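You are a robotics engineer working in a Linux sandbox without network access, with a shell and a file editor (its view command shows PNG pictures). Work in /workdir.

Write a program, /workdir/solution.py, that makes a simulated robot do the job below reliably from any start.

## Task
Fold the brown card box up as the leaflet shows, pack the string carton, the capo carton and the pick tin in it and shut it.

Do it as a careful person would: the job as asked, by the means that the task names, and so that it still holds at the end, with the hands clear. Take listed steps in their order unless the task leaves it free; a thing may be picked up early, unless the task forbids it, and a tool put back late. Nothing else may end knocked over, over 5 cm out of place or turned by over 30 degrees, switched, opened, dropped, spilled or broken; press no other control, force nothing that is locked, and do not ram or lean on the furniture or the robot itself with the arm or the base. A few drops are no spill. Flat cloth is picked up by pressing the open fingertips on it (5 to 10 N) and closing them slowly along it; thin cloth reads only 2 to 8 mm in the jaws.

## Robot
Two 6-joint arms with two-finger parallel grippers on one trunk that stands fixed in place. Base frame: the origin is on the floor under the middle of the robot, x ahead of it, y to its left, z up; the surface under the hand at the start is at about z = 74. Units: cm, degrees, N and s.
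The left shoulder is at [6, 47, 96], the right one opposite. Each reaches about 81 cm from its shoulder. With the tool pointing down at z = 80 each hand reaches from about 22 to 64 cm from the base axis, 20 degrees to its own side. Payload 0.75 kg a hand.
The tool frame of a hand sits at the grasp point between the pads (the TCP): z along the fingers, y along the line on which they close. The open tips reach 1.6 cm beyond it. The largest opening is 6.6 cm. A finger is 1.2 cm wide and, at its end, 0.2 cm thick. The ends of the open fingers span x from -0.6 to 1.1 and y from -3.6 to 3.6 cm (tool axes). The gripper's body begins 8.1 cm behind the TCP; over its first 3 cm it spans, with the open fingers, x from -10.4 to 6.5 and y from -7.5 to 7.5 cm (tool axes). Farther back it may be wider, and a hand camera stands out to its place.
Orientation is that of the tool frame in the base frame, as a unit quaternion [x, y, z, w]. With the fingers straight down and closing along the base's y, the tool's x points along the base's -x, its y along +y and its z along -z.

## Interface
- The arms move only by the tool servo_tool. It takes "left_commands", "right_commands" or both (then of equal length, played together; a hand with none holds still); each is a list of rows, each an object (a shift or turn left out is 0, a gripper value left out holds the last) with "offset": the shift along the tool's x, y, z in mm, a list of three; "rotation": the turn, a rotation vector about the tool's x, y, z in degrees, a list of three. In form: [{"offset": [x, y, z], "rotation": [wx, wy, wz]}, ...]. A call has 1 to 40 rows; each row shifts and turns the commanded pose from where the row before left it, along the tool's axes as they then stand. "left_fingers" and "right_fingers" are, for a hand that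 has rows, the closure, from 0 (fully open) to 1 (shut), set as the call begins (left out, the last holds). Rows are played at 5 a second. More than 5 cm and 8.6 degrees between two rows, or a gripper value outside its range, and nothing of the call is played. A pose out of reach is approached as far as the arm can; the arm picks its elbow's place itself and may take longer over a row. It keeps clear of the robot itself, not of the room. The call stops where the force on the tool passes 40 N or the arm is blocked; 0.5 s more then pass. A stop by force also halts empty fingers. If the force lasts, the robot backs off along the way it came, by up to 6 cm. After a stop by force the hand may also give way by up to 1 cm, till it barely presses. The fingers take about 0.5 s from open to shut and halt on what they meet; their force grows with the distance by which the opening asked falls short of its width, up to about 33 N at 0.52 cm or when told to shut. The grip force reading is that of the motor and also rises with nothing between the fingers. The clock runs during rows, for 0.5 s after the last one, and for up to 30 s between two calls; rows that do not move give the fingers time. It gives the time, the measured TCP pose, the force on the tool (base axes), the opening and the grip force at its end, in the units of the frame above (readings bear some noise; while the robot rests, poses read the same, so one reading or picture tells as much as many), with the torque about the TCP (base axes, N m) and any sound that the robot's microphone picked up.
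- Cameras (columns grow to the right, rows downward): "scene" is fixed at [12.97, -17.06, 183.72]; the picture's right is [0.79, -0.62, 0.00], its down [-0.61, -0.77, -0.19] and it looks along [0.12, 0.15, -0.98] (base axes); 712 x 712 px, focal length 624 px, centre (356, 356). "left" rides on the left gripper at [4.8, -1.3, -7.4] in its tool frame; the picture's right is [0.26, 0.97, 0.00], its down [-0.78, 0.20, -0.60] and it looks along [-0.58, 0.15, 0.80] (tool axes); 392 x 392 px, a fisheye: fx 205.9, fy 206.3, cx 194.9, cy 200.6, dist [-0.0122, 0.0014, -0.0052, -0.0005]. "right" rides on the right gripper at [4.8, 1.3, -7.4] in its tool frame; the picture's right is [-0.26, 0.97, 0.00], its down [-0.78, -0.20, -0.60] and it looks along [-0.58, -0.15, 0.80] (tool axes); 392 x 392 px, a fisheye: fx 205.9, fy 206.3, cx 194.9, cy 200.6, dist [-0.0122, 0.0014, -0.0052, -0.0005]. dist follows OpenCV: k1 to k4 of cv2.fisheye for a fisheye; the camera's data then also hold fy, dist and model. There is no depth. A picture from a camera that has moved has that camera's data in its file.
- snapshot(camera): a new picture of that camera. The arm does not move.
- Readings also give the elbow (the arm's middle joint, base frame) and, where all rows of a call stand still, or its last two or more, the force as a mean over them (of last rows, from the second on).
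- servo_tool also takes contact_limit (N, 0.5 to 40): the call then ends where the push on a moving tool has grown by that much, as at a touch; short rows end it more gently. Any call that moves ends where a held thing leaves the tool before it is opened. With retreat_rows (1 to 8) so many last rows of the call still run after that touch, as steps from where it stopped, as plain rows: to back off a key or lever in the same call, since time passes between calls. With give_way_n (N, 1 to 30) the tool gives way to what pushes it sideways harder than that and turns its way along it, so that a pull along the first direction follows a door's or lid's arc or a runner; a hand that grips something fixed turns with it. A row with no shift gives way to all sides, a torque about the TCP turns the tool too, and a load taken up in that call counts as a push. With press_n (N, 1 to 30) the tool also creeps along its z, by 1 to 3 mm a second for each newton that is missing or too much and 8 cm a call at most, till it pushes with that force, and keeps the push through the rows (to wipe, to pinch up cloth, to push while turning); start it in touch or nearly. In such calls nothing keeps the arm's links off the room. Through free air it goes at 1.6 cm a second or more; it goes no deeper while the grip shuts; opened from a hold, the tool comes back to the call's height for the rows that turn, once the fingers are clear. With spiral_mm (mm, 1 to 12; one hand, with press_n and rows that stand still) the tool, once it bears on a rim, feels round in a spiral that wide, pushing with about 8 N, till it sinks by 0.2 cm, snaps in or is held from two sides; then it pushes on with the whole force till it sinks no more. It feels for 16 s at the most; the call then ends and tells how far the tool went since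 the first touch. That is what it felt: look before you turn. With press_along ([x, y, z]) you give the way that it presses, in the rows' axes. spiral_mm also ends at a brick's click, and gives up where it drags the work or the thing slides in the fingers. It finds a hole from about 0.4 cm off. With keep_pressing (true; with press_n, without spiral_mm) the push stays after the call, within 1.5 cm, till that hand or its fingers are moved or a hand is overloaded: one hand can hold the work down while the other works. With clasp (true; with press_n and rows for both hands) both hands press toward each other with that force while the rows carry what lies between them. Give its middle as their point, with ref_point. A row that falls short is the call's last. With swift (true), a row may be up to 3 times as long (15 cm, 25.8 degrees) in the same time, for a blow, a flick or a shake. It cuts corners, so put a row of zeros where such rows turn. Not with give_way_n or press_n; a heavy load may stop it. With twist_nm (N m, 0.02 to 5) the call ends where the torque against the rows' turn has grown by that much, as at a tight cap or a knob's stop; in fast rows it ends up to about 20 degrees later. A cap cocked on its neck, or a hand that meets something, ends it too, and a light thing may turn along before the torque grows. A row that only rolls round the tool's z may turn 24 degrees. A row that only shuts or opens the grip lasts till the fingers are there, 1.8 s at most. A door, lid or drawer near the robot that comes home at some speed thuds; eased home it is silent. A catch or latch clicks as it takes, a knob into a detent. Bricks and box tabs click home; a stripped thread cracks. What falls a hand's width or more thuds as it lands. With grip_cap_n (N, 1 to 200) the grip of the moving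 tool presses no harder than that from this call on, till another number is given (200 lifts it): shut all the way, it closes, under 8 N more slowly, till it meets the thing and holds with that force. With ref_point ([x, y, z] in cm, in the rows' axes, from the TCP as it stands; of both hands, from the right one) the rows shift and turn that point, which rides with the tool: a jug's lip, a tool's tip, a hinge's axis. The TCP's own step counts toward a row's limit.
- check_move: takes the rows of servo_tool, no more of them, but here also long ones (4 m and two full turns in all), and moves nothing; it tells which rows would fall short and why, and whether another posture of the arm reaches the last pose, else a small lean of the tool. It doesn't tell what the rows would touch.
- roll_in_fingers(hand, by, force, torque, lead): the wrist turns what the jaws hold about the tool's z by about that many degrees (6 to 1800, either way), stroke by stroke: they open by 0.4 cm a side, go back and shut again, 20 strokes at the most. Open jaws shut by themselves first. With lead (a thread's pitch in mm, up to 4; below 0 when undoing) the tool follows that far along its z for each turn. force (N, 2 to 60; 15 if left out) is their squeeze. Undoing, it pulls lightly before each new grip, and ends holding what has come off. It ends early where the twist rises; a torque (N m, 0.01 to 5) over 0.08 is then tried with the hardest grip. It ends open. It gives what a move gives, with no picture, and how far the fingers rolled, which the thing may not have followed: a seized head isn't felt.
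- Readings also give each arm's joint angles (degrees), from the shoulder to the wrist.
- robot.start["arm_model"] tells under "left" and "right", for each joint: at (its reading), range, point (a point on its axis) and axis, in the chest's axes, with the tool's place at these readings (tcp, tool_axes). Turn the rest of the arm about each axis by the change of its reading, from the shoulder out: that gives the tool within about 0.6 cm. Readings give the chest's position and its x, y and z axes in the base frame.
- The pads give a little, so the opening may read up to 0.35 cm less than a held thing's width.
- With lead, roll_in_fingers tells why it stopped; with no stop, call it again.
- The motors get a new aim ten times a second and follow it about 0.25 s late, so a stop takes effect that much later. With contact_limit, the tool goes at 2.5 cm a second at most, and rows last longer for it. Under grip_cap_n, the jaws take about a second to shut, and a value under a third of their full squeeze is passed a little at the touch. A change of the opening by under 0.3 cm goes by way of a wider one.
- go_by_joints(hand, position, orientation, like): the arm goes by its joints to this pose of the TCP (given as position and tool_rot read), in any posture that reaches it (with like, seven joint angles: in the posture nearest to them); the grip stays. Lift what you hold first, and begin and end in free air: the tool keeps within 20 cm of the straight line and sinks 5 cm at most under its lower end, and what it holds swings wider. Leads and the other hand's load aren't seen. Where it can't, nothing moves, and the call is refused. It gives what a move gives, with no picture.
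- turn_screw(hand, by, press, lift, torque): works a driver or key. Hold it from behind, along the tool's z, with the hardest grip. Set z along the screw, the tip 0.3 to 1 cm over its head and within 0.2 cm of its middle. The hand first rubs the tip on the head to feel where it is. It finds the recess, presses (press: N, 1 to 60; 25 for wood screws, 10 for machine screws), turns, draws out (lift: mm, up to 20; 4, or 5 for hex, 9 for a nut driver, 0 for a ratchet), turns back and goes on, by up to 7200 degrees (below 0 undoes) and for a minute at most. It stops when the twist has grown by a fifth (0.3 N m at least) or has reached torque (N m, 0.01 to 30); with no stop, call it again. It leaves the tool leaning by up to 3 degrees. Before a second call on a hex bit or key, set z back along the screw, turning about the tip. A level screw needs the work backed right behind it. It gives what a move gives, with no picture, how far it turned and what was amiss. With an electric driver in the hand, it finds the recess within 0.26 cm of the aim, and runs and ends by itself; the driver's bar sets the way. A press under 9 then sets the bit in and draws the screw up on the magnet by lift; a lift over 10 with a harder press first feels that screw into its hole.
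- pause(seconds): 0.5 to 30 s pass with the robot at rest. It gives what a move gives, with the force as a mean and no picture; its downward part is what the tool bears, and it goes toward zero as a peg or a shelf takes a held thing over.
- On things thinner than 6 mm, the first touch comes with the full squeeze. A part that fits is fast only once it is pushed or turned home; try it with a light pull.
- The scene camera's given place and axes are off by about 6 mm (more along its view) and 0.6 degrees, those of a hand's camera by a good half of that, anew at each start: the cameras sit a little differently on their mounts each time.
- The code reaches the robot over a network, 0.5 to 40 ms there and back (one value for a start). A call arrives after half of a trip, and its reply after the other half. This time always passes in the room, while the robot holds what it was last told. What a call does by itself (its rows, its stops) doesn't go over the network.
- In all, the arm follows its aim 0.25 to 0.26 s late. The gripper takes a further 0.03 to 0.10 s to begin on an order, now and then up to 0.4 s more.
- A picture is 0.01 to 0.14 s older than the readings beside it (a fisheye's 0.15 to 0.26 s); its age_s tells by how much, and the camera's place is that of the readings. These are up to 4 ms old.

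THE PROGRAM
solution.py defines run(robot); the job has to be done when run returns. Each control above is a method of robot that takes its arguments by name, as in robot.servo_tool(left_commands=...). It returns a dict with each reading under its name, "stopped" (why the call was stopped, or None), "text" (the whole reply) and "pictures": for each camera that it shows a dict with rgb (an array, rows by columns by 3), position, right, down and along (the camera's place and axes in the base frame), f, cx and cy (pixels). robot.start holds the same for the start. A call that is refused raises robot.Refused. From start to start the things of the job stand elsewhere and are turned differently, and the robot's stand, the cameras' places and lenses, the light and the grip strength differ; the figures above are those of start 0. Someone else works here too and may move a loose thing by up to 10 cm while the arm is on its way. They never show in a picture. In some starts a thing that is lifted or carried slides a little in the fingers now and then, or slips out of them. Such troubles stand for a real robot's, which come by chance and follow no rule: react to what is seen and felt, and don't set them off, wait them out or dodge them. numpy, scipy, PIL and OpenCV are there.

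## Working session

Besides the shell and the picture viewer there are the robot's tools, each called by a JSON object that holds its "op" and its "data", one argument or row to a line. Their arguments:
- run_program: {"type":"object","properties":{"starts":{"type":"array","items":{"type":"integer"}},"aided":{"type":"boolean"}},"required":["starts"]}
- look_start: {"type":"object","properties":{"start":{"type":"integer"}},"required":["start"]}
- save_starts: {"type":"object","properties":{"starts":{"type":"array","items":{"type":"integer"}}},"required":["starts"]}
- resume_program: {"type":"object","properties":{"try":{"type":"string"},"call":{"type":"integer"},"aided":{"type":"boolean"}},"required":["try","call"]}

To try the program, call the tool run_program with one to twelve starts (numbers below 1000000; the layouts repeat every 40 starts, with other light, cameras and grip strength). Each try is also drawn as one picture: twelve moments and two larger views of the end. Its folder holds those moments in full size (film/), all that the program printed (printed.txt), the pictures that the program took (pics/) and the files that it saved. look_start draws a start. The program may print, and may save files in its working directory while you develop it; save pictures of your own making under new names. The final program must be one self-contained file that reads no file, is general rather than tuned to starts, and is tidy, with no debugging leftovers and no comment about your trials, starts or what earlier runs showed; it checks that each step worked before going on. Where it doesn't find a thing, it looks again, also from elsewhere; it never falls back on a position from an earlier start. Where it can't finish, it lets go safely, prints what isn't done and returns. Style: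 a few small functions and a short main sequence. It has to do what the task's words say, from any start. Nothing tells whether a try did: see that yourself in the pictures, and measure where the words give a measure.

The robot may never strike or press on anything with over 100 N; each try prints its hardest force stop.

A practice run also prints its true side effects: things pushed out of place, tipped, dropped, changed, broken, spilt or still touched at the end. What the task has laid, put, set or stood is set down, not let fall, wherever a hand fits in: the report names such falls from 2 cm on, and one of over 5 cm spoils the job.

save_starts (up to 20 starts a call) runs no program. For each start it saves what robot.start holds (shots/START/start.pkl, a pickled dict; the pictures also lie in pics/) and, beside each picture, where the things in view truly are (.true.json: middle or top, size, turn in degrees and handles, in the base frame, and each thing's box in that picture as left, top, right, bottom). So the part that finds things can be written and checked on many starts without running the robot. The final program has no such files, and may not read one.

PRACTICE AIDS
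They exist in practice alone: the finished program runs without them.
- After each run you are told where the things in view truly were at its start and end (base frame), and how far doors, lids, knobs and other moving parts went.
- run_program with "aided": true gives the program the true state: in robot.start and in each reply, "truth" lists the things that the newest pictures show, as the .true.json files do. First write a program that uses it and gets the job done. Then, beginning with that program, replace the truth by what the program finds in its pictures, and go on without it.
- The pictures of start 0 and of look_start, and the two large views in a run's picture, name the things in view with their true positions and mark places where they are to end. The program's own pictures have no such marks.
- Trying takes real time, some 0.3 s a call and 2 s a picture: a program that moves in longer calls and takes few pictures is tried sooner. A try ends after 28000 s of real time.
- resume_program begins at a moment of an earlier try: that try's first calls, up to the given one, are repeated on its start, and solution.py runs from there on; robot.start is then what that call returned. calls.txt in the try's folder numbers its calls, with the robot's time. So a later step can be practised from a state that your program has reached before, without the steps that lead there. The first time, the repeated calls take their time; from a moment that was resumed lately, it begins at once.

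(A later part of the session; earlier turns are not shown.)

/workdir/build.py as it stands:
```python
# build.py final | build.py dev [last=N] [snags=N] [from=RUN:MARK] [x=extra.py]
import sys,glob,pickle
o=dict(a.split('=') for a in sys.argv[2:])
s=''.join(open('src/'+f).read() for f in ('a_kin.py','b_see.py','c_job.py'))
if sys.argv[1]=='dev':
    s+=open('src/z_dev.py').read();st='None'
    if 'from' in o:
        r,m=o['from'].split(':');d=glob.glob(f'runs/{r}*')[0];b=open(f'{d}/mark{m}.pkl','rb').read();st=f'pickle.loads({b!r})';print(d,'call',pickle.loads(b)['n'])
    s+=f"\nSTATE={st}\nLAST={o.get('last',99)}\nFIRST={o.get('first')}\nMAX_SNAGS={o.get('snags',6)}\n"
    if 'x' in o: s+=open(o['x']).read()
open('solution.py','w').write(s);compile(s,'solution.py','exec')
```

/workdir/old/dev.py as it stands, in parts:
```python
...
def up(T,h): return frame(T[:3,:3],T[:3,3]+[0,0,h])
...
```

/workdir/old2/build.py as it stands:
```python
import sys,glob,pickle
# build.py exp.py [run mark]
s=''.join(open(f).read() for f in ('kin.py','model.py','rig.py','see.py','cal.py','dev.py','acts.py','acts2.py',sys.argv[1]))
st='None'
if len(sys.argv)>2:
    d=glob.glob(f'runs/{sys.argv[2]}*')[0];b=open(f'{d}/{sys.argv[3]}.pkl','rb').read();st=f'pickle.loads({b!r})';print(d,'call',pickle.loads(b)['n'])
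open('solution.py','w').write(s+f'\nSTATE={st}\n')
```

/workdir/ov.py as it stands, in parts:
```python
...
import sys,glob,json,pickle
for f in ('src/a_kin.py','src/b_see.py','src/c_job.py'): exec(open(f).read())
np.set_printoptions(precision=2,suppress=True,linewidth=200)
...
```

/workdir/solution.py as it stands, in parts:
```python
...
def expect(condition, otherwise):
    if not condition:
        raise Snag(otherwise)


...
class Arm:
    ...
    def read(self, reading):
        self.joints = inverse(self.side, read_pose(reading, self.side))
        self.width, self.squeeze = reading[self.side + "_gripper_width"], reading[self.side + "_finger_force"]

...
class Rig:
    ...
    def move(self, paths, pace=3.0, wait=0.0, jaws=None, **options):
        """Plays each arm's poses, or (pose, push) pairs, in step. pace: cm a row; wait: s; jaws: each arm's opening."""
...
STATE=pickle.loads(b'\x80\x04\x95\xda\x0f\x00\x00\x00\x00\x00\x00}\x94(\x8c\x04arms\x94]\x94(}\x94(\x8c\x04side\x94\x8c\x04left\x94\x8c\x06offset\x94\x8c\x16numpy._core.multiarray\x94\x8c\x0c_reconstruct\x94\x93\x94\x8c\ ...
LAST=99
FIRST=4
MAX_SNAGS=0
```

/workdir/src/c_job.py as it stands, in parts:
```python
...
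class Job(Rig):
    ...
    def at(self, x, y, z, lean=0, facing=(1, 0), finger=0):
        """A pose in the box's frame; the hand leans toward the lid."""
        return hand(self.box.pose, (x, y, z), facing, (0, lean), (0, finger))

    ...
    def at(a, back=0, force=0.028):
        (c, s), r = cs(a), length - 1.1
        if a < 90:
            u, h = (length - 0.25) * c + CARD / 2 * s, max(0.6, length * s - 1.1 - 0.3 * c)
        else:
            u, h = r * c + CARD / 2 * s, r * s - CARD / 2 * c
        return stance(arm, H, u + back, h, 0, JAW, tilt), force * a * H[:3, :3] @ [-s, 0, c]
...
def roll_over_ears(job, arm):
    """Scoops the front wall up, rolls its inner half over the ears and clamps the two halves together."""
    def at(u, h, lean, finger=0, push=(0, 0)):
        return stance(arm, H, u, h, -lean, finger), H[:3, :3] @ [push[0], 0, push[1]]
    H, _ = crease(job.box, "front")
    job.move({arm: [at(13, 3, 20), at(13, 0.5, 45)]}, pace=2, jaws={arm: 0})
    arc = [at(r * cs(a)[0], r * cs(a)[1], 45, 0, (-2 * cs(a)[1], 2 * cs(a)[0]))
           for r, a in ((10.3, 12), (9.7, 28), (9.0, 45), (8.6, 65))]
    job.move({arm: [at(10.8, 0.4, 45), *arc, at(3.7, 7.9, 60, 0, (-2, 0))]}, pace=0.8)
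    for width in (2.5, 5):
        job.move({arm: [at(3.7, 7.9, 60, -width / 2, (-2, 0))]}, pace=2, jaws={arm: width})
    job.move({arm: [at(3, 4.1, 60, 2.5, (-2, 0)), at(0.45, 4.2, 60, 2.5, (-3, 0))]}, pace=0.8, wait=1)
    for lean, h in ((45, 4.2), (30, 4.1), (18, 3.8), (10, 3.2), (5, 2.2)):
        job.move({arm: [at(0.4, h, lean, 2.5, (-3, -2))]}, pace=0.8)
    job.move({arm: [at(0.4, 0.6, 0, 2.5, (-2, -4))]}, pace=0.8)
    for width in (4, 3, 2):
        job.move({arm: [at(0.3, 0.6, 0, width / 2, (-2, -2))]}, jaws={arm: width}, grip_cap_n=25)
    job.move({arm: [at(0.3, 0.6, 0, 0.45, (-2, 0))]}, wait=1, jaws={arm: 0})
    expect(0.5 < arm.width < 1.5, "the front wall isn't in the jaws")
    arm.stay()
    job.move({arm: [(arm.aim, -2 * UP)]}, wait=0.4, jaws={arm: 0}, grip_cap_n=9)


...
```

```bash
cd /workdir && ./B 1; ./L 055 6 | grep -v "settle\|pinch_rim\|press:\|prise"
```

```text
== runs/055_start32
DONE 4 fold_ears front call 237 t500 real30
DONE 5 fold_ears back call 244 t511 real39
247 LOOK close_front:1069 n=434 moved[0. 0. 0.] err[-0.47 -0.4  -0.8 ] front -0.2/-0.0 top 0.0/-0.1 inner 0.0/0.1 cpu2.5 
  SNAG 308 Snag("the front wall isn't in the jaws") ['close_front:1076', 'roll_over_ears:1045', 'expect:31']
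UNFINISHED dev: too many snags
END front=84 ns=90 top=51 nfe=89 fs=89 inner=84 ffe=89 nbe=89 fbe=87
--- 6 close_front
245 withdraw:598 L[11.93 -24.19 23.96] e[0.01 -0.15 0.1] F[-6 2 1] w0.02/15  
247 LOOK shift_box:765 n=439 moved[-0.21  0.19  0.45] err[-0.47 -0.4  -0.8 ] cpu1.3 
247 LOOK close_front:1069 n=434 moved[0. 0. 0.] err[-0.47 -0.4  -0.8 ] front -0.2/-0.0 top 0.0/-0.1 inner 0.0/0.1 cpu2.5 
261 rise:317 L[-5.27 -18.67  6.68][-5.28 -15.2  4.07] e[-0.03 0.02 -0.1] F[-7 7 -5] w4.34/0  ffe=89
275 rise:317 L[-4.94 -18.39  6.68][-4.93 -14.95  4.05] e[0.1 -0.  -0.12] F[0 -1 -4] w4.34/0  ffe=89
287 rise:317 L[-4.9 -18.92  7.42][-4.85 -14.52  4.11] e[0.16 -0.01 -0.05] F[-5 4 -4] w5.51/0  ffe=89
288 close_front:1072 L[-5.07 -24.87  8.07][-5.06 -18.28  8.08] e[-0.05 0.07 0.08] F[-7 5 -2] w6.59/0  
289 hold:890 R[-0.02 4.42 0.91] e[-0.02 -0.08 -0.22] F[-1 -1 2] w0.02/16  
293 LOOK close_front:1074 n=304 moved[ 0.17 -0.33  0.4 ] err[-0.48 -0.36 -0.27] cpu1.2 
294 roll_over_ears:1032 L[-4.82 -21.82  0.34] e[0.18 -0.16 -0.15] F[-2 0 2] w0.00/12   box(38.6,0.6,173,0)
295 roll_over_ears:1035 L[-4.84 -12.35  7.92] e[0.16 0.01 0.03] F[-3 -1 2] w0.00/12  front=56 top=6 inner=26
296 roll_over_ears:1037 L[-4.83 -13.5  6.03][-4.81 -12.23  8.2] e[0.18 0.12 0.31] F[-2 -1 3] w2.52/0  front=57
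297 roll_over_ears:1037 L[-4.79 -14.63  3.88][-4.77 -12.12  8.19] e[0.22 0.23 0.3] F[0 -1 4] w4.99/0  front=59
298 roll_over_ears:1038 L[-4.95 -9.21 4.02][-4.95 -6.69 8.31] e[0.05 -0.1 -0.19] F[7 -6 4] w4.97/0  front=90 top=10 inner=31 ffe=90
299 roll_over_ears:1040 L[-5.04 -9.34 4.16][-5.03 -5.82 7.67] e[-0.04 -0.29 -0.05] F[2 -5 -1] w4.97/0  top=19 nfe=91 inner=40 ffe=91
300 roll_over_ears:1040 L[-5.13 -9.  4.19][-5.14 -4.7  6.71] e[-0.13 0.03 0.1] F[7 -8 5] w4.98/0  top=38
301 roll_over_ears:1040 L[-5.11 -8.88 3.98][-5.13 -4.15 5.55] e[-0.11 0.14 0.19] F[7 -8 5] w4.99/0  top=53 nfe=94 ffe=93
302 roll_over_ears:1040 L[-5.09 -8.9  3.57][-5.1 -3.94 4.49] e[-0.08 0.16 0.4] F[8 -8 6] w5.05/0  top=66 ffe=94
303 roll_over_ears:1040 L[-5.16 -8.92 2.62][-5.17 -3.86 3.14] e[-0.14 0.15 0.47] F[8 -10  6] w5.09/1  top=73 fs=87 inner=48
304 roll_over_ears:1041 L[-4.89 -9.  0.34][-4.88 -3.96 0.33] e[0.11 0.07 -0.27] F[9 -8 4] w5.04/3  front=86 top=82 nfe=90 fs=89 inner=43 ffe=89
305 roll_over_ears:1043 L[-4.91 -9.  0.23][-4.89 -4.35 0.23] e[0.11 0.28 -0.37] F[-13 10 -5] w4.65/19  front=85 top=72 inner=57
306 roll_over_ears:1043 L[-4.73 -9.17 0.25][-4.71 -4.57 0.29] e[0.29 0.57 -0.33] F[-15 14 -7] w4.60/16  top=66 inner=64 box(38.6,0.7,173,0)
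307 roll_over_ears:1043 L[-4.55 -9.29 0.25][-4.52 -4.89 0.29] e[0.48 0.85 -0.32] F[-14 13 -7] w4.40/17  top=58 inner=74 box(38.5,0.8,174,0)
308 roll_over_ears:1044 L[-4.28 -9.44 0.24][-4.22 -5.18 0.29] e[0.76 1.18 -0.33] F[-10 12 -10] w4.26/18  top=51 inner=84 box(38.3,0.9,175,0)
  SNAG 308 Snag("the front wall isn't in the jaws") ['close_front:1076', 'roll_over_ears:1045', 'expect:31']
UNFINISHED dev: too many snags
END front=84 ns=90 top=51 nfe=89 fs=89 inner=84 ffe=89 nbe=89 fbe=87
```

```bash
cd /workdir && ls runs | tr '\n' ' '; echo; cat runs/039*/log.txt | cut -c1-220 | tail -50; grep -n "def close_front" -A48 runs/039*/solution.py | head -120
```

```text
003_start32 004_start21 005_start21 006_start21 007_start21 008_start21 009_start21 010_start21 011_start21 012_start21 013_start21 014_start21 015_start21 016_start21 017_start21 018_start21 019_start21 019_start32 020_start21 020_start32 021_start32 022_start32 023_start32 024_start32 025_start32 026_start32 027_start32 028_start32 029_start32 030_start32 031_start32 032_start32 033_start32 034_start32 035_start32 036_start32 037_start32 038_start32 039_start32 040_start32 041_start32 042_start32 043_start32 044_start32 045_start32 046_start32 047_start32 048_start32 049_start32 050_start32 051_start32 052_start1 052_start32 053_start1 054_start32 055_start32 
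217 start: l [0.03 -23.44  1.99] [0.  -17.23  4.26] e[-0.03 -0.03 0.13] F[-5 2 -4] r [0.12 4.62 0.11] e[-0.04 -0.12 -0.05] F[4 12 27]  38.4 3.4 168.0  {'side+': 86, 'fear+': 88, 'side-': 86, 'inner': 14, 'fear-': 88, 'be
219 ready w0.02 f15.5: l [-4.9 -21.6  0.38] e[0.1  0.05 -0.11] F[7 0 4]  
220 under w0.02 f16.0: l [-5.04 -19.75  0.07] e[-0.03 -0.29 -0.32] F[7 -1 4]  
221 arc 12 w0.02 f15.4: l [-5.04 -19.17  2.12] e[-0.03 -0.44 -0.01] F[-6 -1 -6]  {'front': 6, 'top': 4, 'inner': 20}
222 arc 28 w0.02 f15.5: l [-4.97 -17.8  4.4 ] e[-0.08 -0.6 -0.15] F[-5 -2 -5]  38.5 3.4 168.0  {'front': 13, 'top': 9, 'inner': 29}
223 arc 45 w0.02 f16.1: l [-5.15 -15.69  6.33] e[-0.25 -0.69 -0.03] F[0 -4 -5]  {'front': 24, 'top': 13, 'inner': 35}
224 arc 65 w0.02 f15.1: l [-5.08 -12.58  7.84] e[-0.19 -0.3  0.06] F[2 -2 -4]  {'front': 54, 'top': 8, 'inner': 27}
225 lean w0.02 f15.3: l [-4.93 -12.39  7.71] e[-0.12 -0.02 -0.19] F[0 -2 4]  {'front': 57, 'top': 7, 'inner': 25}
226 open w2.49 f0.1: l [-4.86 -13.5  5.74] [-4.86 -12.26  7.9 ] e[-0.05 0.11 -0. ] F[1 -2 4]  {'front': 59, 'inner': 23}
227 open w4.99 f0.1: l [-4.91 -14.69  3.5 ] [-4.9 -12.19  7.82] e[-0.1  0.18 -0.08] F[6 -2 5]  {'top': 5}
228 push w4.97 f0.1: l [-5.04 -11.81  3.89] [-5.04 -9.31 8.18] e[-0.2 -0.14 -0.22] F[1 -3 -4]  {'front': 80}
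229 push w4.95 f0.0: l [-5.06 -9.46 4. ] [-5.1 -6.97 8.27] e[-0.23 -0.35 -0.23] F[7 -6 4]  {'front': 90, 'top': 10, 'fear+': 90, 'inner': 28, 'fear-': 90}
230 roll 45 w4.99 f0.0: l [-5.17 -9.5  4.02] [-5.21 -5.97 7.55] e[-0.33 -0.44 -0.19] F[2 -6 -1]  {'top': 23, 'fear+': 95, 'inner': 36, 'fear-': 95}
231 roll 30 w4.99 f0.0: l [-5.24 -9.27 4.25] [-5.27 -4.97 6.77] e[-0.39 -0.23 0.16] F[6 -6 3]  {'top': 40}
232 roll 18 w5.0 f0.4: l [-5.12 -8.98 3.91] [-5.17 -4.24 5.49] e[-0.27 0.06 0.12] F[7 -6 4]  {'top': 59, 'inner': 34}
233 roll 10 w5.05 f0.4: l [-5.07 -8.98 3.51] [-5.11 -4.01 4.42] e[-0.22 0.09 0.33] F[8 -7 6]  {'top': 68, 'inner': 38}
234 down w5.06 f1.2: l [-5.09 -8.96 2.69] [-5.13 -3.92 3.19] e[-0.24 0.11 0.53] F[8 -8 8]  {'top': 66, 'inner': 53}
235 shut w0.86 f14.6: l [-5.22 -8.43 2.56] e[-0.49 0.07 0.76] F[1 -4 8]  38.6 3.4 168.0  {'side+': 88, 'top': 70, 'fear+': 90, 'side-': 88, 'inner': 110, 'fear-': 90}
236 ease w0.86 f14.7: l [-5.22 -8.44 2.56] e[-0. 0. 0.] F[2 -1 6]  
MARK clamped 238 {'front': 90, 'side+': 88, 'top': 70, 'fear+': 90, 'side-': 88, 'inner': 110, 'fear-': 90, 'bear+': 90, 'bear-': 90}
240 over: r [6.98 -8.22 6.82] e[-0.02 -0.02 0.02] F[3 14 1]  
242 press 3: r [6.97 -8.18 5.58] e[-0.02 0.02 0.08] F[1 6 9]  38.6 3.4 167.0 1 
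70.0 110.1
244 press 8: r [6.9 -8.24 5.51] e[0.  -0.02 0.01] F[2 9 13]  38.5 3.4 167.0 1 {'top': 75, 'back': -1, 'inner': 105}
75.2 105.1
  ! 245 heard: click, click
246 press 14: r [6.89 -8.29 5.45] e[-0.01 -0.06 -0.06] F[0 3 21]  38.5 3.4 167.0 2 {'top': 80, 'inner': 100}
80.2 100.2
248 press 20: r [6.91 -8.28 5.43] e[-0.  -0.06 -0.07] F[1 12 24]  38.5 3.4 167.0 1 
80.6 99.8
  ! 249 right hand out of reach, approached as far as the arm can: row 6 (row 6: the arm would meet the other arm; short by 1.2 cm and 1.0 degrees)
253 up: l [-5.14 -9.96 8.2 ] [-5.2 -6.97 8.22] e[-0.08 0.01 -0.07] F[-2 0 -5]  38.5 3.4 167.0  {'back': 0}
MARK front 257 {'front': 90, 'side+': 89, 'top': 80, 'fear+': 90, 'side-': 89, 'inner': 100, 'fear-': 90, 'bear+': 90, 'bear-': 90}
624:def close_front(rig,arm,B):
625-    H=crease(B,(-5,-8.65),(0,-1))
626-    def at(u,h,lean,finger=0,push=(0,0)): return stance(arm,H,u,h,-lean,finger),H[:3,:3]@[push[0],0,push[1]]
627-    def go(tag,P,w=None,**k):
628-        ok=rig.move({arm:P},grip=None if w is None else {arm:closure(w)},**{'pace':0.8,**k});rig.show(f'{tag} w{arm.width} f{rig.reading[arm.side+"_finger_force"]}',arm)
629-    go('ready',[at(13,3,20),at(13,0.5,45)],0,pace=2)
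630-    go('under',[at(10.8,0.4,45)])
631-    for r,a in ((10.3,12),(9.7,28),(9.0,45),(8.6,65)): go(f'arc {a}',[at(r*cs(a)[0],r*cs(a)[1],45,0,(-2*cs(a)[1],2*cs(a)[0]))])
632-    go('lean',[at(3.7,7.9,60,0,(-2,0))])
633-    for w in (2.5,5): go('open',[at(3.7,7.9,60,-w/2,(-2,0))],w,pace=2)
634-    go('push',[at(3,4.1,60,2.5,(-2,0))])
635-    go('push',[at(0.45,4.2,60,2.5,(-3,0))],wait=5)
636-    for l,h in ((45,4.2),(30,4.1),(18,3.8),(10,3.2)): go(f'roll {l}',[at(0.4,h,l,2.5,(-3,-2))])
637-    go('down',[at(0.4,2.2,5,2.5,(-3,-2))])
638-    go('shut',[at(0.3,1.8,0,0.45,(-2,0))],0,pace=0.45,wait=8,grip_cap_n=20)
639-    arm.stay();go('ease',[(arm.aim,-2*UP)],0,wait=2,grip_cap_n=9)
640-    R=rig.R;rise(rig,R,by=7);rig.snap();rig.mark('clamped')
641-    B=rig.B
642-    def top(u,h,f=0): return hand(B,(7,-8.65+u,h),(0,1),(0,25)),-f*UP
643-    rig.move({R:[top(9,9),top(0.45,6.8)]},pace=2);rig.settle(R);rig.show('over',R)
644-    for f in (3,8,14,20):
645-        rig.move({R:[top(0.45,5.5,f)]},pace=0.4,wait=2);rig.snap();rig.show(f'press {f}',R);log(rig.ang['top'],rig.ang['inner'])
646-    rise(rig,R);rig.move({R:[top(12,12)]})
647-    rig.move({arm:[arm.aim]},grip={arm:closure(3)},wait=3)
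648-    rise(rig,arm,by=6);rig.snap();rig.show('up',arm)
649-def run(robot):
650-    g=Dev(robot,STATE);L,R=g.L,g.R;g.snap();g.show('start',L,R)
651-    g.move({L:[L.aim]},grip={L:1},grip_cap_n=20,wait=3)
652-    close_front(g,L,g.B);g.snap()
653-    g.swing(R,rest(R));g.swing(L,hand(g.B,(0,0,12),(1,0)));g.snap()
654-    g.mark('front')
655-
656-STATE=pickle.loads(b'\x80\x04\x95\x9f\x0b\x00\x00\x00\x00\x00\x00}\x94(\x8c\x01n\x94K\xd8\x8c\x03ang\x94}\x94(\x8c\x05front\x94G\x00\x00\x00\x00\x00\x00\x00\x00\x8c\x05side+\x94G@U\x86fffff\x8c\x03top\x94G?\xe9\x99\x99\x99\x99\x99\x9a\x8c\x05fear+\x94G@U\xe0\x00\x00\x00\x00\x00\x8c\x04back\x94G?\xb9\x99\x99\x99\x99\x99\x9a\x8c\x05side-\x94G@U\x80\x00\x00\x00\x00\x00\x8c\x05inner\x94G@+\x99\x99\x99\x99\x99\x9a\x8c\x03lid\x94G\xbf\xb9\x99\x99\x99\x99\x99\x9a\x8c\x05fear-\x94G@V\x19\x99\x99\x99\x99\x9a\x8c\x05wing+\x94G?\xd3333333\x8c\x05bear+\x94G@V\x80\x00\x00\x00\x00\x00\x8c\x04flap\x94G\x00\x00\x00\x00\x00\x00\x00\x00\x8c\x05wing-\x94G?\xd9\x99\x99\x99\x99\x99\x9a\x8c\x05bear-\x94G@Vy\x99\x99\x99\x99\x9au\x8c\x04left\x94}\x94(\x8c\x04side\x94\x8c\x04left\x94\x8c\x06offset\x94\x8c\x16numpy._core.multiarray\x94\x8c\x0c_reconstruct\x94\x93\x94\x8c\x05numpy\x94\x8c\x07ndarray\x94\x93\x94K\x00\x85\x94C\x01b\x94\x87\x94R\x94(K\x01K\x06\x85\x94h\x1a\x8c\x05dtype\x94\x93\x94\x8c\x02f8\x94\x89\x88\x87\x94R\x94(K\x03\x8c\x01<\x94NNNJ\xff\xff\xff\xffJ\xff\xff\xff\xffK\x00t\x94b\x89C0\xf1\xbd0\x14~*\xcd?\xd4\x83\xd9\xb0%i\xb0\xbf\xd1\xb7\x9c\x9ec\xe0\xd5?\t\xf10!YM\xe4\xbf\xd5\xfbE$\xa1\xbb\xd5\xbf\x95\xf4\xe2\x0ci\x07\xe6?\x94t\x94b\x8c\x05shift\x94h\x19h\x1cK\x00\x85\x94h\x1e\x87\x94R\x94(K\x01K\x03\x85\x94h&\x89C\x18^\xaf\xe9\xfeY\xbf\xb2?\x8e\x15:\xf7\xc0\xb3\xbb?81zv\xb3\x92\xa2?\x94t\x94b\x8c\x05mount\x94h\x19h\x1cK\x00\x85\x94h\x1e\x87\x94R\x94(K\x01K\x04K\x04\x86\x94h&\x89C\x80\x18>\x9d\x15\xd2g\xd0?\xde\x08i\x1c3\xd5\xe8\xbf`5\xfb\xd5\xb9p\xe2\xbf\xac\x08\xb7\xae\n\xa2\x14@\x02\xea\xb4\xf6G\xee\xee?\xac\xd2\'\xb4\x88k\xca?\x00\x94\x94\xf8\xect\xc3?h\xcd`f[*\xf5\xbf\xe0*F`\xcd\x1dP?\x89bz\xe90\x12\xe3\xbf\xdb\xb3\xf6\xec8\xb2\xe9?\x97\x9f\xc5\x0b\xb7\x0c\x1e\xc0\x00\x00\x00\x00\x00\x00\x00\x00\x00\x00\x00\x00\x00\x00\x00\x00\x00\x00\x00\x00\x00\x00\x00\x00\x00\x00\x00\x00\x00\x00\xf0?\x94t\x94b\x8c\x0bdrawn_mount\x94h\x19h\x1cK\x00\x85\x94h\x1e\x87\x94R\x94(K\x01K\x04K\x04\x86\x94h&\x89C\x80(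 \x90\x0c5a\xd0?\xe5\x7fQU\xbb\xd6\xe8\xbf-6\xf2\xd4!p\xe2\xbf\xb4\x0e\xaf#\xcfQ\x13@9\xe0\xb6\xd2&\xef\xee?,\x8fgY\x8dl\xca?\xd9f\xd1\xddW]\xc3?(\xe1m\xf5\x9cX\xf3\xbf(<t\xdc\xf0\xd9X?g\x88Qr\x1b\x10\xe3\xbfV\xca\x99\xfa\xc2\xb3\xe9?\x00\xcf\xde\xcd\x0e\xea\x1d\xc0\x00\x00\x00\x00\x00\x00\x00\x00\x00\x00\x00\x00\x00\x00\x00\x00\x00\x00\x00\x00\x00\x00\x00\x00\x00\x00\x00\x00\x00\x00\xf0?\x94t\x94b\x8c\x06joints\x94h\x19h\x1cK\x00\x85\x94h\x1e\x87\x94R\x94(K\x01K\x06\x85\x94h#\x8c\x02f8\x94\x89\x88\x87\x94R\x94(K\x03h\'NNNJ\xff\xff\xff\xffJ\xff\xff\xff\xffK\x00t\x94b\x89C0\xe1\x0c1a\x99&7@\xee\xa9\x16\xd9\xf92?@2\xc9\xacAn\xc6Y@\xff\xadW?N\n=@\xd3\xbf\\\xcd\xd9\xa3F@\xe4K\xf1kI\xa7"\xc0\x94t\x94b\x8c\x05force\x94h\x19h\x1cK\x00\x85\x94h\x1e\x87\x94R\x94(K\x01K\x03\x85\x94hG\x89C\x18\x00\x00\x00\x00\x00\x00\x12@ffffff\n\xc0ffffff\x0e\xc0\x94t\x94b\x8c\x05width\x94G@\x1ap\xa3\xd7\n=q\x8c\x03way\x94h\x19h\x1cK\x00\x85\x94h\x1e\x87\x94R\x94(K\x01K\x06\x85\x94hG\x89C0\x00\x00\x00\x00\x00\x00\xf0\xbf\x00\x00\x00\x00\x00\x00\xf0\xbf\x00\x00\x00\x00\x00\x00\xf0?\x00\x00\x00\x00\x00\x00\xf0?\x00\x00\x00\x00\x00\x00\xf0?\x00\x00\x00\x00\x00\x00\xf0\xbf\x94t\x94b\x8c\x04trim\x94h\x19h\x1cK\x00\x85\x94h\x1e\x87\x94R\x94(K\x01K\x06\x85\x94hG\x89C0\x00\x00\x00\x00\x00\x00\x00\x00\x00\x00\x00\x00\x00\x00\x00\x00\x00\x00\x00\x00\x00\x00\x00\x00\x00\x00\x00\x00\x00\x00\x00\x00\x00\x00\x00\x00\x00\x00\x00\x00\x00\x00\x00\x00\x00\x00\x00\x00\x94t\x94b\x8c\x04push\x94h\x19h\x1cK\x00\x85\x94h\x1e\x87\x94R\x94(K\x01K\x03\x85\x94hG\x89C\x18\x00\x00\x00\x00\x00\x00\x00\x00\x00\x00\x00\x00\x00\x00\x00\x00\x00\x00\x00\x00\x00\x00\x00\x00\x94t\x94b\x8c\x07command\x94h\x19h\x1cK\x00\x85\x94h\x1e\x87\x94R\x94(K\x01K\x04K\x04\x86\x94hG\x89C\x80\xa2\xf7\x9c\xb9\x8fG\xef\xbfS\xbf\x0eOOY\xca?\x87\x0f\xc1d.\xba\xa7\xbfL\x86#\xb2{\xf2E@\xd5\xb17q\xa8\xb5\xca?\xd9\x0f\xd2\xf5\xc9"\xed?\xfc\xc6\x91\xbb.\xd9\xd6\xbf\xbc\x08W\'Ua7@\x7f\xc1\xa9\xa9\xef\x05\xa0\xbf\xb3L\xe3\x81\xed\xf3\xd6\xbf\xb2Bb\xf7\xbd\xda\xed\xbf\xf6\xd9\xb9Q\xbb\x03T@\x00\x00\x00\x00\x00\x00\x00\x00\x00\x00\x00\x00\x00\x00\x00\x00\x00\x00\x00\x00\x00\x00\x00\x00\x00\x00\x00\x00\x00\x00\xf0?\x94t\x94b\x8c\x03aim\x94h\x19h\x1cK\x00\x85\x94h\x1e\x87\x94R\x94(K\x01K\x04K\x04\x86\x94hG\x89C\x80\x81\x00z2\xfcL\xef\xbf\x80\xf5\x122\xfc\x01\xc9?\xact\x8b\x99C4\xb2\xbf\x8c\xda\xed\x8dQ\x98E@\xf5XB\xac\xd9\x9c\xca?\xe4*\xff5\xbei\xed?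\xaa\x02Pd4i\xd5\xbf\rg3}b\xb37@N\xd7\xea\xe0\xeb1}\xbcu\xc8\x89t\xa8\xe3\xd5\xbfe9RB\xf6\x11\xee\xbf\xed/\xfd</\xa9S@\x00\x00\x00\x00\x00\x00\x00\x00\x00\x00\x00\x00\x00\x00\x00\x00\x00\x00\x00\x00\x00\x00\x00\x00\x00\x00\x00\x00\x00\x00\xf0?\x94t\x94b\x8c\x04goal\x94h\x19h\x1cK\x00\x85\x94h\x1e\x87\x94R\x94(K\x01K\x06\x85\x94hG\x89C0^WU\xf4\xa687@\xbe\xe3"dIX?@"\x0f\t\xff\x82\xc8Y@\x1c!Y\xa5\x85\r=@\xea\x9e\xaf\xe1#\x8fF@\\\xea\x10;.\x13#\xc0\x94t\x94bu\x8c\x05right\x94}\x94(h\x14\x8c\x05right\x94h\x16h\x19h\x1cK\x00\x85\x94h\x1e\x87\x94R\x94(K\x01K\x06\x85\x94h&\x89C0}\xcb\xd4.R:\xc3\xbfd\xa3\x9a\xc6\xf4b\xbd\xbft\x90\x8d\r5\xa6\xce?\x9f\x11\x8cIJ\x94\xd1?\x85\xaaD=\x82\xc4\xf9?\\\x89\xc0\xca=m\xea?\x94t\x94bh+h\x19h\x1cK\x00\x85\x94h\x1e\x87\x94R\x94(K\x01K\x03\x85\x94h&\x89C\x18\t\xd3\xc3\x0b9\xf1\xe3?\xb5ZU1EX\xc2?5gc({\x94\x84?\x94t\x94bh2h\x19h\x1cK\x00\x85\x94h\x1e\x87\x94R\x94(K\x01K\x04K\x04\x86\x94h&\x89C\x80\xe0\xc9g\x9c\xf5t\xd0\xbf\x15\xc0\xa0\xf3v\xc8\xe8\xbf\x8e\x96\xed\x08\xe9~\xe2\xbf\xf1\xf4\xd8\xec\xbb\x02\x15@/45Y\x89\xec\xee?jY\xdd\x8fXs\xca\xbf\xf1\x8d\x94a\x91\x96\xc3\xbf\\I\xac"\xacF\xf7?\x11\x15\xe1\xb5\xb6%N\xbfEP\xf0\xec\r"\xe3\xbf\xbcB\xab~k\xa6\xe9?\xba\x1dz\xc0\xeaT \xc0\x00\x00\x00\x00\x00\x00\x00\x00\x00\x00\x00\x00\x00\x00\x00\x00\x00\x00\x00\x00\x00\x00\x00\x00\x00\x00\x00\x00\x00\x00\xf0?\x94t\x94bh9h\x19h\x1cK\x00\x85\x94h\x1e\x87\x94R\x94(K\x01K\x04K\x04\x86\x94h&\x89C\x80>\xe7[\xb6\x14l\xd0\xbf\x88\x008\x0c\xad\xd9\xe8\xbf\x1c\x18\xa7\x17\xbei\xe2\xbf\xcc\xb5\xd6\x11 \x03\x13@v\xc2\xa9\xe9\xb7\xed\xee?d\xffZ\xb9aW\xca\xbf;^g\x8cc\x9e\xc3\xbf\xf0\xca\xfa\xf3\x99\xfd\xf4?\xe2\xa1\x94\xed\xa8\x0cD?$\xa8U\xd2\x19\x0e\xe3\xbf\xf0~\xc8QB\xb5\xe9?0\xb9\xd0\x1aB7\x1d\xc0\x00\x00\x00\x00\x00\x00\x00\x00\x00\x00\x00\x00\x00\x00\x00\x00\x00\x00\x00\x00\x00\x00\x00\x00\x00\x00\x00\x00\x00\x00\xf0?\x94t\x94bh@h\x19h\x1cK\x00\x85\x94h\x1e\x87\x94R\x94(K\x01K\x06\x85\x94hG\x89C0\x10\xb4&O\x82`I@u\xb7\xdeFo\'E@\xd4\x1c\xfe\xdf\x0e\xf7V@*\xb9eA\xfc\xbb@@M\xe3\x04\x05\x91f6@\xaa\x10\x9c\xcf6E@@\x94t\x94bhKh\x19h\x1cK\x00\x85\x94h\x1e\x87\x94R\x94(K\x01K\x03\x85\x94hG\x89C\x18\x9a\x99\x99\x99\x99\x99\x19\xc0\x00\x00\x00\x00\x00\x00%\xc0fffff\xe6:@\x94t\x94bhRG?\x84z\xe1G\xae\x14{hSh\x19h\x1cK\x00\x85\x94h\x1e\x87\x94R\x94(K\x01K\x06\x85\x94hG\x89C0\x00\x00\x00\x00\x00\x00\xf0?\x00\x00\x00\x00\x00\x00\xf0?\x00\xdb"\xdel?\xeb\xbf\x80\x06\x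0c\xff\xff\xff\xef?\xc0\x0e\xaf\xff\xff\xff\xef\xbf\x80U\x08\xff\xff\xff\xef\xbf\x94t\x94bhZh\x19h\x1cK\x00\x85\x94h\x1e\x87\x94R\x94(K\x01K\x06\x85\x94hG\x89C0\x00\x00\x00\x00\x00\x00\x00\x00\x00\x00\x00\x00\x00\x00\x00\x00\x00\x00\x00\x00\x00\x00\x00\x00\x00\x00\x00\x00\x00\x00\x00\x00\x00\x00\x00\x00\x00\x00\x00\x00\x00\x00\x00\x00\x00\x00\x00\x00\x94t\x94bhah\x19h\x1cK\x00\x85\x94h\x1e\x87\x94R\x94(K\x01K\x03\x85\x94hG\x89C\x18\x00\x00\x00\x00\x00\x00\x00\x00\x00\x00\x00\x00\x00\x00\x00\x00\x00\x00\x00\x00\x00\x002\xc0\x94t\x94bhhh\x19h\x1cK\x00\x85\x94h\x1e\x87\x94R\x94(K\x01K\x04K\x04\x86\x94hG\x89C\x801\x0e\xa3\xd9R\x82\xef\xbf\x80\xaa\xbf\xf7\xc4\x0e\xc3?\xdc\x86<\xccIK\xb7?1\xdd\x1b0\x90QB@zTL\xc9tB\xc6?\x1cB,m\x1b*\xec?\xc7M\xeb\xba\nE\xdc?p\x1c,\r"\x94\x04\xc0\xef\t\x14)\xe6S\x8d\xbf\x978\\BF\xd9\xdc?a\xa8\x81C\x9a\x8f\xec\xbf\xa5\xfdNF\xf0`R@\x00\x00\x00\x00\x00\x00\x00\x00\x00\x00\x00\x00\x00\x00\x00\x00\x00\x00\x00\x00\x00\x00\x00\x00\x00\x00\x00\x00\x00\x00\xf0?\x94t\x94bhoh\x19h\x1cK\x00\x85\x94h\x1e\x87\x94R\x94(K\x01K\x04K\x04\x86\x94hG\x89C\x80,\xef\x0f\xc3i]\xef\xbf\xc5KGVNb\xc6?\xd5\xa0r~j\xe7\xb7?\x93\xdc\x1a~\xce\xcdB@\x86\xe8ah\xef_\xc9?\xb9\'5q\xa8\x97\xeb?\xae\x8cE.\xc7\xd3\xdd?\xf9\x18\x13\xbb\xd4X\x00\xc0g5Pn\xb6+P?.\xa3=U\x82k\xde?\x9aj:\xa9u\'\xec\xbf%E\xefO\x08\xedR@\x00\x00\x00\x00\x00\x00\x00\x00\x00\x00\x00\x00\x00\x00\x00\x00\x00\x00\x00\x00\x00\x00\x00\x00\x00\x00\x00\x00\x00\x00\xf0?\x94t\x94bhvh\x19h\x1cK\x00\x85\x94h\x1e\x87\x94R\x94(K\x01K\x06\x85\x94hG\x89C0X\xac\x9f\\\x89dI@8\xd8\x81>`\x04E@\x99`\xb4\xa8K\x15W@+\xb4\xd3gb\xc4@@;\x9a\xff\xf3\xc0\x0f6@\xa2\xbd`\xef\x87U@@\x94t\x94buu.')
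```

```bash
cd /workdir
python3 - <<'E'
s=open('src/c_job.py').read()
old=s[s.index("    for lean, h in ((45, 4.2), (30, 4.1), (18, 3.8), (10, 3.2), (5, 2.2)):"):s.index('    expect(0.5 < arm.width < 1.5, "the front wall')]
new='''    for lean, h, width in ((45, 4.2, 5), (30, 4.1, 5), (18, 3.8, 4.8), (10, 3.2, 4.5), (4, 2.4, 4.1), (0, 1.6, 3.5),
                           (0, 1.0, 2.8), (0, 0.6, 2.1), (0, 0.6, 1.5)):
        job.move({arm: [at(0.4, h, lean, width / 2, (-3, -3))]}, pace=0.8, jaws={arm: width}, grip_cap_n=25)
    job.move({arm: [at(0.3, 0.6, 0, 0.45, (-2, 0))]}, wait=1, jaws={arm: 0})
'''
s=s.replace(old,new)
open('src/c_job.py','w').write(s)
E
python3 build.py dev snags=0 from=052_start32:5 first=4
```

```text
runs/052_start32 call 219
```

{"op": "resume_program", "data": {
  "try": "052_start32",
  "call": 219,
  "aided": true
}}

```text
start 32: the program ran to its end; ended at 611 s after 73 calls; force stops 0; side effects: order box is still touched; order box inner is still touched; picture: runs/056_start32/film.png
truly, at the start (base frame, cm): brown card box middle [35.5, 6.3, 74.1], turned 168.0 degrees; string carton middle [36.6, -40.9, 74.8], turned -72.0 degrees; brown card box inside top [35.5, 6.1, 74.3], turned 168.0 degrees; capo carton middle [50.9, -27.3, 74.8], turned -43.0 degrees; pick tin middle [30.6, 34.7, 74.8], turned -61.0 degrees; brown card box front wall middle [37.8, 17.4, 74.1], turned to -0.0 degrees (shut 90.0, open 0.0); brown card box right side middle [23.5, 8.8, 74.1], turned to 0.0 degrees (shut 90.0, open 0.0); brown card box wall top middle [38.4, 20.3, 74.1], turned to -0.0 degrees (shut 90.0, open 0.0); brown card box right front ear middle [25.8, 19.8, 74.1], turned to -0.0 degrees (shut 90.0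, open 0.0); brown card box back wall middle [33.2, -4.8, 74.1], turned to -0.0 degrees (shut 90.0, open 0.0); brown card box left side middle [47.6, 3.8, 74.1], turned to 0.0 degrees (shut 90.0, open 0.0); brown card box inner wall middle [39.0, 23.2, 74.1], turned to -0.0 degrees (shut 90.0, open 0.0); brown card box lid middle [31.0, -15.4, 74.1], turned to 0.0 degrees (shut 90.0, open 0.0); brown card box left front ear middle [49.8, 14.8, 74.1], turned to -0.0 degrees (shut 90.0, open 0.0); brown card box right lid wing middle [19.9, -13.5, 74.1], turned to 0.0 degrees (shut 90.0, open 0.0); brown card box right back ear middle [21.2, -2.3, 74.1], turned to 0.0 degrees (shut 90.0, open 0.0)
truly, at the end (base frame, cm): brown card box middle [38.8, 1.7, 74.1], turned 173.0 degrees; string carton middle [36.6, -40.9, 74.8], turned -72.0 degrees; brown card box inside top [38.8, 1.5, 74.3], turned 173.0 degrees; capo carton middle [51.5, -40.9, 74.8], turned 0.0 degrees; pick tin middle [30.6, 34.7, 74.8], turned -61.0 degrees; brown card box left front ear middle [46.6, 9.1, 76.8], turned to 89.5 degrees (shut 90.0, open 0.0); brown card box inner wall middle [39.7, 8.1, 77.4], turned to 46.3 degrees (shut 90.0, open 0.0); brown card box front wall middle [40.0, 10.3, 76.8], turned to 88.4 degrees (shut 90.0, open 0.0); brown card box wall top middle [39.9, 10.1, 79.4], turned to 96.1 degrees (shut 90.0, open 0.0); brown card box back wall middle [37.4, -9.6, 74.2], turned to 0.0 degrees (shut 90.0, open 0.0); brown card box left back ear middle [44.4, -7.6, 76.8], turned to 87.2 degrees (shut 90.0, open 0.0); brown card box right back ear middle [31.1, -5.8, 76.8], turned to 88.9 degrees (shut 90.0, open 0.0); brown card box left side middle [48.4, 0.4, 76.8],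 turned to 90.0 degrees (shut 90.0, open 0.0); brown card box right side middle [29.3, 2.9, 76.8], turned to 90.1 degrees (shut 90.0, open 0.0); brown card box right front ear middle [33.3, 10.8, 76.8], turned to 89.5 degrees (shut 90.0, open 0.0); brown card box lid middle [36.0, -20.3, 74.2], turned to -0.1 degrees (shut 90.0, open 0.0)
truly, parts that move: brown card box front wall turns from 90 (shut) to 0 (open) degrees: -0 at the start, -0.5 to 90.6 on the way, 88.4 at the end; brown card box right side turns from 90 (shut) to 0 (open) degrees: 0 at the start, 0 to 90.1 on the way, 90.1 at the end; brown card box wall top turns from 90 (shut) to 0 (open) degrees: -0 at the start, -0.8 to 96.1 on the way, 96.1 at the end; brown card box right front ear turns from 90 (shut) to 0 (open) degrees: -0 at the start, -0 to 151.4 on the way, 89.5 at the end; brown card box back wall turns from 90 (shut) to 0 (open) degrees: -0 at the start, -0.3 to 0.2 on the way, 0 at the end; brown card box left side turns from 90 (shut) to 0 (open) degrees: 0 at the start, 0 to 90 on the way, 90 at the end; brown card box inner wall turns from 90 (shut) to 0 (open) degrees: -0 at the start, -0 to 46.3 on the way, 46.3 at the end; brown card box lid turns from 90 (shut) to 0 (open) degrees: 0 at the start, -0.1 to 0.3 on the way, -0.1 at the end
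```

```bash
cd /workdir && ./B 1; ./L 056 6 | grep -v "settle\|pinch_rim\|press:\|prise" | tail -32
```

```text
== runs/056_start32
DONE 4 fold_ears front call 237 t500 real35
DONE 5 fold_ears back call 244 t511 real46
247 LOOK close_front:1067 n=437 moved[-0.  0.  0.] err[-0.47 -0.38  0.04] front 0.2/0.0 top -0.3/-0.1 inner -0.3/0.1 cpu1.5 
  ! 291 stopped in row 2 (left hand): the held thing left the tool; the commanded pose is now the measured one
  SNAG 291 Slip('stopped in row 2 (left hand): the held thing left the tool; the commanded pose is now the measured one') ['close_front:1074', 'roll_over_ears:1041', 'move:280']
UNFINISHED dev: too many snags
END front=88 ns=90 top=96 nfe=90 fs=90 inner=46 ffe=90 nbe=89 fbe=87
--- 6 close_front
245 withdraw:598 L[11.81 -24.12 23.9] e[-0.08 -0.18 0.05] F[-7 3 1] w0.00/16  
247 LOOK shift_box:765 n=439 moved[-0.04  0.2   0.19] err[-0.47 -0.38  0.03] cpu1.0 
247 LOOK close_front:1067 n=437 moved[-0.  0.  0.] err[-0.47 -0.38  0.04] front 0.2/0.0 top -0.3/-0.1 inner -0.3/0.1 cpu1.5 
260 rise:317 L[-5.  -18.69  7.17][-5.02 -15.24  4.51] e[-0.04 0.04 0.25] F[-11 10 -4] w4.35/0  ffe=89
272 rise:317 L[-4.67 -19.07  7.09][-4.61 -14.74  3.72] e[0.28 -0.03 -0.4] F[1 1 -4] w5.49/0  ffe=89
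273 close_front:1070 L[-5.01 -25.05  7.97][-5.05 -18.49  7.95] e[-0.03 -0.12 -0.04] F[-8 4 -4] w6.56/0  
274 hold:890 R[0.03 4.69 0.69] e[0.03 0.17 -0.44] F[2 3 4] w0.01/15  
280 LOOK close_front:1072 n=297 moved[ 0.01 -0.1  -0.01] err[-0.47 -0.45 -0.75] cpu1.1 
281 roll_over_ears:1032 L[-4.88 -21.88  0.55] e[0.12 -0.23 0.06] F[4 0 3] w0.00/9  
282 roll_over_ears:1035 L[-5.1 -12.62  7.83] e[-0.08 -0.27 -0.06] F[-3 0 3] w0.00/9  front=53 top=7 inner=29
283 roll_over_ears:1037 L[-4.84 -13.79  5.56][-4.86 -12.54  7.72] e[0.15 -0.19 -0.18] F[3 -3 4] w2.50/0  front=54
284 roll_over_ears:1037 L[-4.84 -14.91  3.49][-4.85 -12.39  7.84] e[0.15 -0.05 -0.07] F[0 -2 4] w5.03/0  front=56 top=6 inner=27
285 roll_over_ears:1038 L[-5.07 -9.4  3.95][-5.12 -6.89 8.24] e[-0.09 -0.3 -0.27] F[8 -7 4] w4.97/0  front=90 top=9 nfe=90 inner=30 ffe=90
286 roll_over_ears:1041 L[-5.19 -9.56 4.11][-5.21 -6.03 7.6] e[-0.2 -0.51 -0.11] F[-1 -4 -2] w4.97/0  top=18 inner=40
287 roll_over_ears:1041 L[-5.22 -9.38 4.15][-5.26 -5.07 6.65] e[-0.24 -0.35 0.05] F[7 -8 4] w4.98/0  top=35 nfe=92 inner=42 ffe=92
288 roll_over_ears:1041 L[-5.14 -8.87 3.96][-5.16 -4.34 5.46] e[-0.15 0.15 0.16] F[7 -7 5] w4.77/0  top=53 ffe=93
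289 roll_over_ears:1041 L[-5.08 -8.86 3.32][-5.11 -4.43 4.14] e[-0.1  0.18 0.13] F[7 -6 5] w4.51/0  top=69 inner=44 ffe=94
290 roll_over_ears:1041 L[-5.08 -8.85 2.62][-5.09 -4.97 2.9] e[-0.08 0.09 0.22] F[8 -8 6] w3.89/2  top=84 fs=89 inner=46 ffe=93
  ! 291 stopped in row 2 (left hand): the held thing left the tool; the commanded pose is now the measured one
291 roll_over_ears:1041 L[-4.99 -8.98 1.78][-5.01 -5.36 1.87] e[0. 0. 0.] F[-10  9  0] w3.62/2  front=88 ns=90 top=96 nfe=90 fs=90 ffe=90
  SNAG 291 Slip('stopped in row 2 (left hand): the held thing left the tool; the commanded pose is now the measured one') ['close_front:1074', 'roll_over_ears:1041', 'move:280']
UNFINISHED dev: too many snags
END front=88 ns=90 top=96 nfe=90 fs=90 inner=46 ffe=90 nbe=89 fbe=87
```

```bash
cd /workdir && python3 - <<'E'
s=open('src/c_job.py').read()
old=s[s.index("    for lean, h, width in ((45, 4.2, 5)"):s.index('    expect(0.5 < arm.width < 1.5, "the front wall')]
new='''    for lean, h, width in ((45, 4.2, 5), (30, 4.1, 5), (18, 3.8, 4.8), (10, 3.3, 4.3), (4, 2.6, 3.7), (0, 1.8, 3.2),
                           (0, 1.1, 2.6), (0, 0.7, 2.0), (0, 0.7, 1.4), (0, 0.7, 0)):
        with suppress(Slip):
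            job.move({arm: [at(0.35, h, lean, max(width, 0.9) / 2, (-3, -2))]}, pace=0.8, jaws={arm: width}, grip_cap_n=25)
    job.move({arm: [at(0.3, 0.7, 0, 0.45, (-2, 0))]}, wait=1)
'''
s=s.replace(old,new)
open('src/c_job.py','w').write(s)
E
python3 build.py dev snags=0 from=052_start32:5 first=4
```

```text
runs/052_start32 call 219
```

{"op": "resume_program", "data": {
  "try": "052_start32",
  "call": 219,
  "aided": true
}}

```text
start 32: the program ran to its end; ended at 649 s after 94 calls; force stops 0; side effects: order box front is still touched; order box inner is still touched; picture: runs/057_start32/film.png
truly, at the start (base frame, cm): brown card box middle [35.5, 6.3, 74.1], turned 168.0 degrees; string carton middle [36.6, -40.9, 74.8], turned -72.0 degrees; brown card box inside top [35.5, 6.1, 74.3], turned 168.0 degrees; capo carton middle [50.9, -27.3, 74.8], turned -43.0 degrees; pick tin middle [30.6, 34.7, 74.8], turned -61.0 degrees; brown card box front wall middle [37.8, 17.4, 74.1], turned to -0.0 degrees (shut 90.0, open 0.0); brown card box right side middle [23.5, 8.8, 74.1], turned to 0.0 degrees (shut 90.0, open 0.0); brown card box wall top middle [38.4, 20.3, 74.1], turned to -0.0 degrees (shut 90.0, open 0.0); brown card box right front ear middle [25.8, 19.8, 74.1], turned to -0.0 degrees (shut 90.0, open 0.0); brown card box back wall middle [33.2, -4.8, 74.1], turned to -0.0 degrees (shut 90.0, open 0.0); brown card box left side middle [47.6, 3.8, 74.1], turned to 0.0 degrees (shut 90.0, open 0.0); brown card box inner wall middle [39.0, 23.2, 74.1], turned to -0.0 degrees (shut 90.0, open 0.0); brown card box lid middle [31.0, -15.4, 74.1], turned to 0.0 degrees (shut 90.0, open 0.0); brown card box left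 front ear middle [49.8, 14.8, 74.1], turned to -0.0 degrees (shut 90.0, open 0.0); brown card box right lid wing middle [19.9, -13.5, 74.1], turned to 0.0 degrees (shut 90.0, open 0.0); brown card box right back ear middle [21.2, -2.3, 74.1], turned to 0.0 degrees (shut 90.0, open 0.0)
truly, at the end (base frame, cm): brown card box middle [39.0, 0.7, 74.3], turned 173.0 degrees; string carton middle [36.6, -40.9, 74.8], turned -72.0 degrees; brown card box inside top [39.0, 0.5, 74.4], turned 173.0 degrees; capo carton middle [51.5, -40.9, 74.8], turned 0.0 degrees; pick tin middle [30.6, 34.7, 74.8], turned -61.0 degrees; brown card box left front ear middle [46.8, 8.1, 77.1], turned to 89.7 degrees (shut 90.0, open 0.0); brown card box front wall middle [40.1, 9.3, 77.0], turned to 90.2 degrees (shut 90.0, open 0.0); brown card box inner wall middle [40.0, 8.6, 77.3], turned to 113.8 degrees (shut 90.0, open 0.0); brown card box wall top middle [40.0, 8.9, 79.8], turned to 66.1 degrees (shut 90.0, open 0.0); brown card box left side middle [48.7, -0.5, 77.0], turned to 88.2 degrees (shut 90.0, open 0.0); brown card box right front ear middle [33.3, 9.8, 77.1], turned to 89.7 degrees (shut 90.0, open 0.0); brown card box right side middle [29.4, 1.9, 76.9], turned to 88.9 degrees (shut 90.0, open 0.0); brown card box left back ear middle [44.7, -8.6, 77.0], turned to 86.9 degrees (shut 90.0, open 0.0); brown card box right back ear middle [31.3, -6.8, 76.9], turned to 88.6 degrees (shut 90.0, open 0.0); brown card box back wall middle [37.7, -10.5, 74.2], turned to 0.2 degrees (shut 90.0, open 0.0); brown card box lid middle [36.4, -21.3, 74.2], turned to 0.3 degrees (shut 90.0, open 0.0)
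truly, parts that move: brown card box front wall turns from 90 (shut) to 0 (open) degrees: -0 at the start, -0.5 to 90.6 on the way, 90.2 at the end; brown card box right side turns from 90 (shut) to 0 (open) degrees: 0 at the start, 0 to 89.2 on the way, 88.9 at the end; brown card box wall top turns from 90 (shut) to 0 (open) degrees: -0 at the start, -1.1 to 66.5 on the way, 66.1 at the end; brown card box right front ear turns from 90 (shut) to 0 (open) degrees: -0 at the start, -0 to 152 on the way, 89.7 at the end; brown card box back wall turns from 90 (shut) to 0 (open) degrees: -0 at the start, -0.2 to 0.5 on the way, 0.2 at the end; brown card box left side turns from 90 (shut) to 0 (open) degrees: 0 at the start, 0 to 88.2 on the way, 88.2 at the end; brown card box inner wall turns from 90 (shut) to 0 (open) degrees: -0 at the start, -0 to 113.8 on the way, 113.8 at the end; brown card box lid turns from 90 (shut) to 0 (open) degrees: 0 at the start, -0.1 to 0.3 on the way, 0.3 at the end
```

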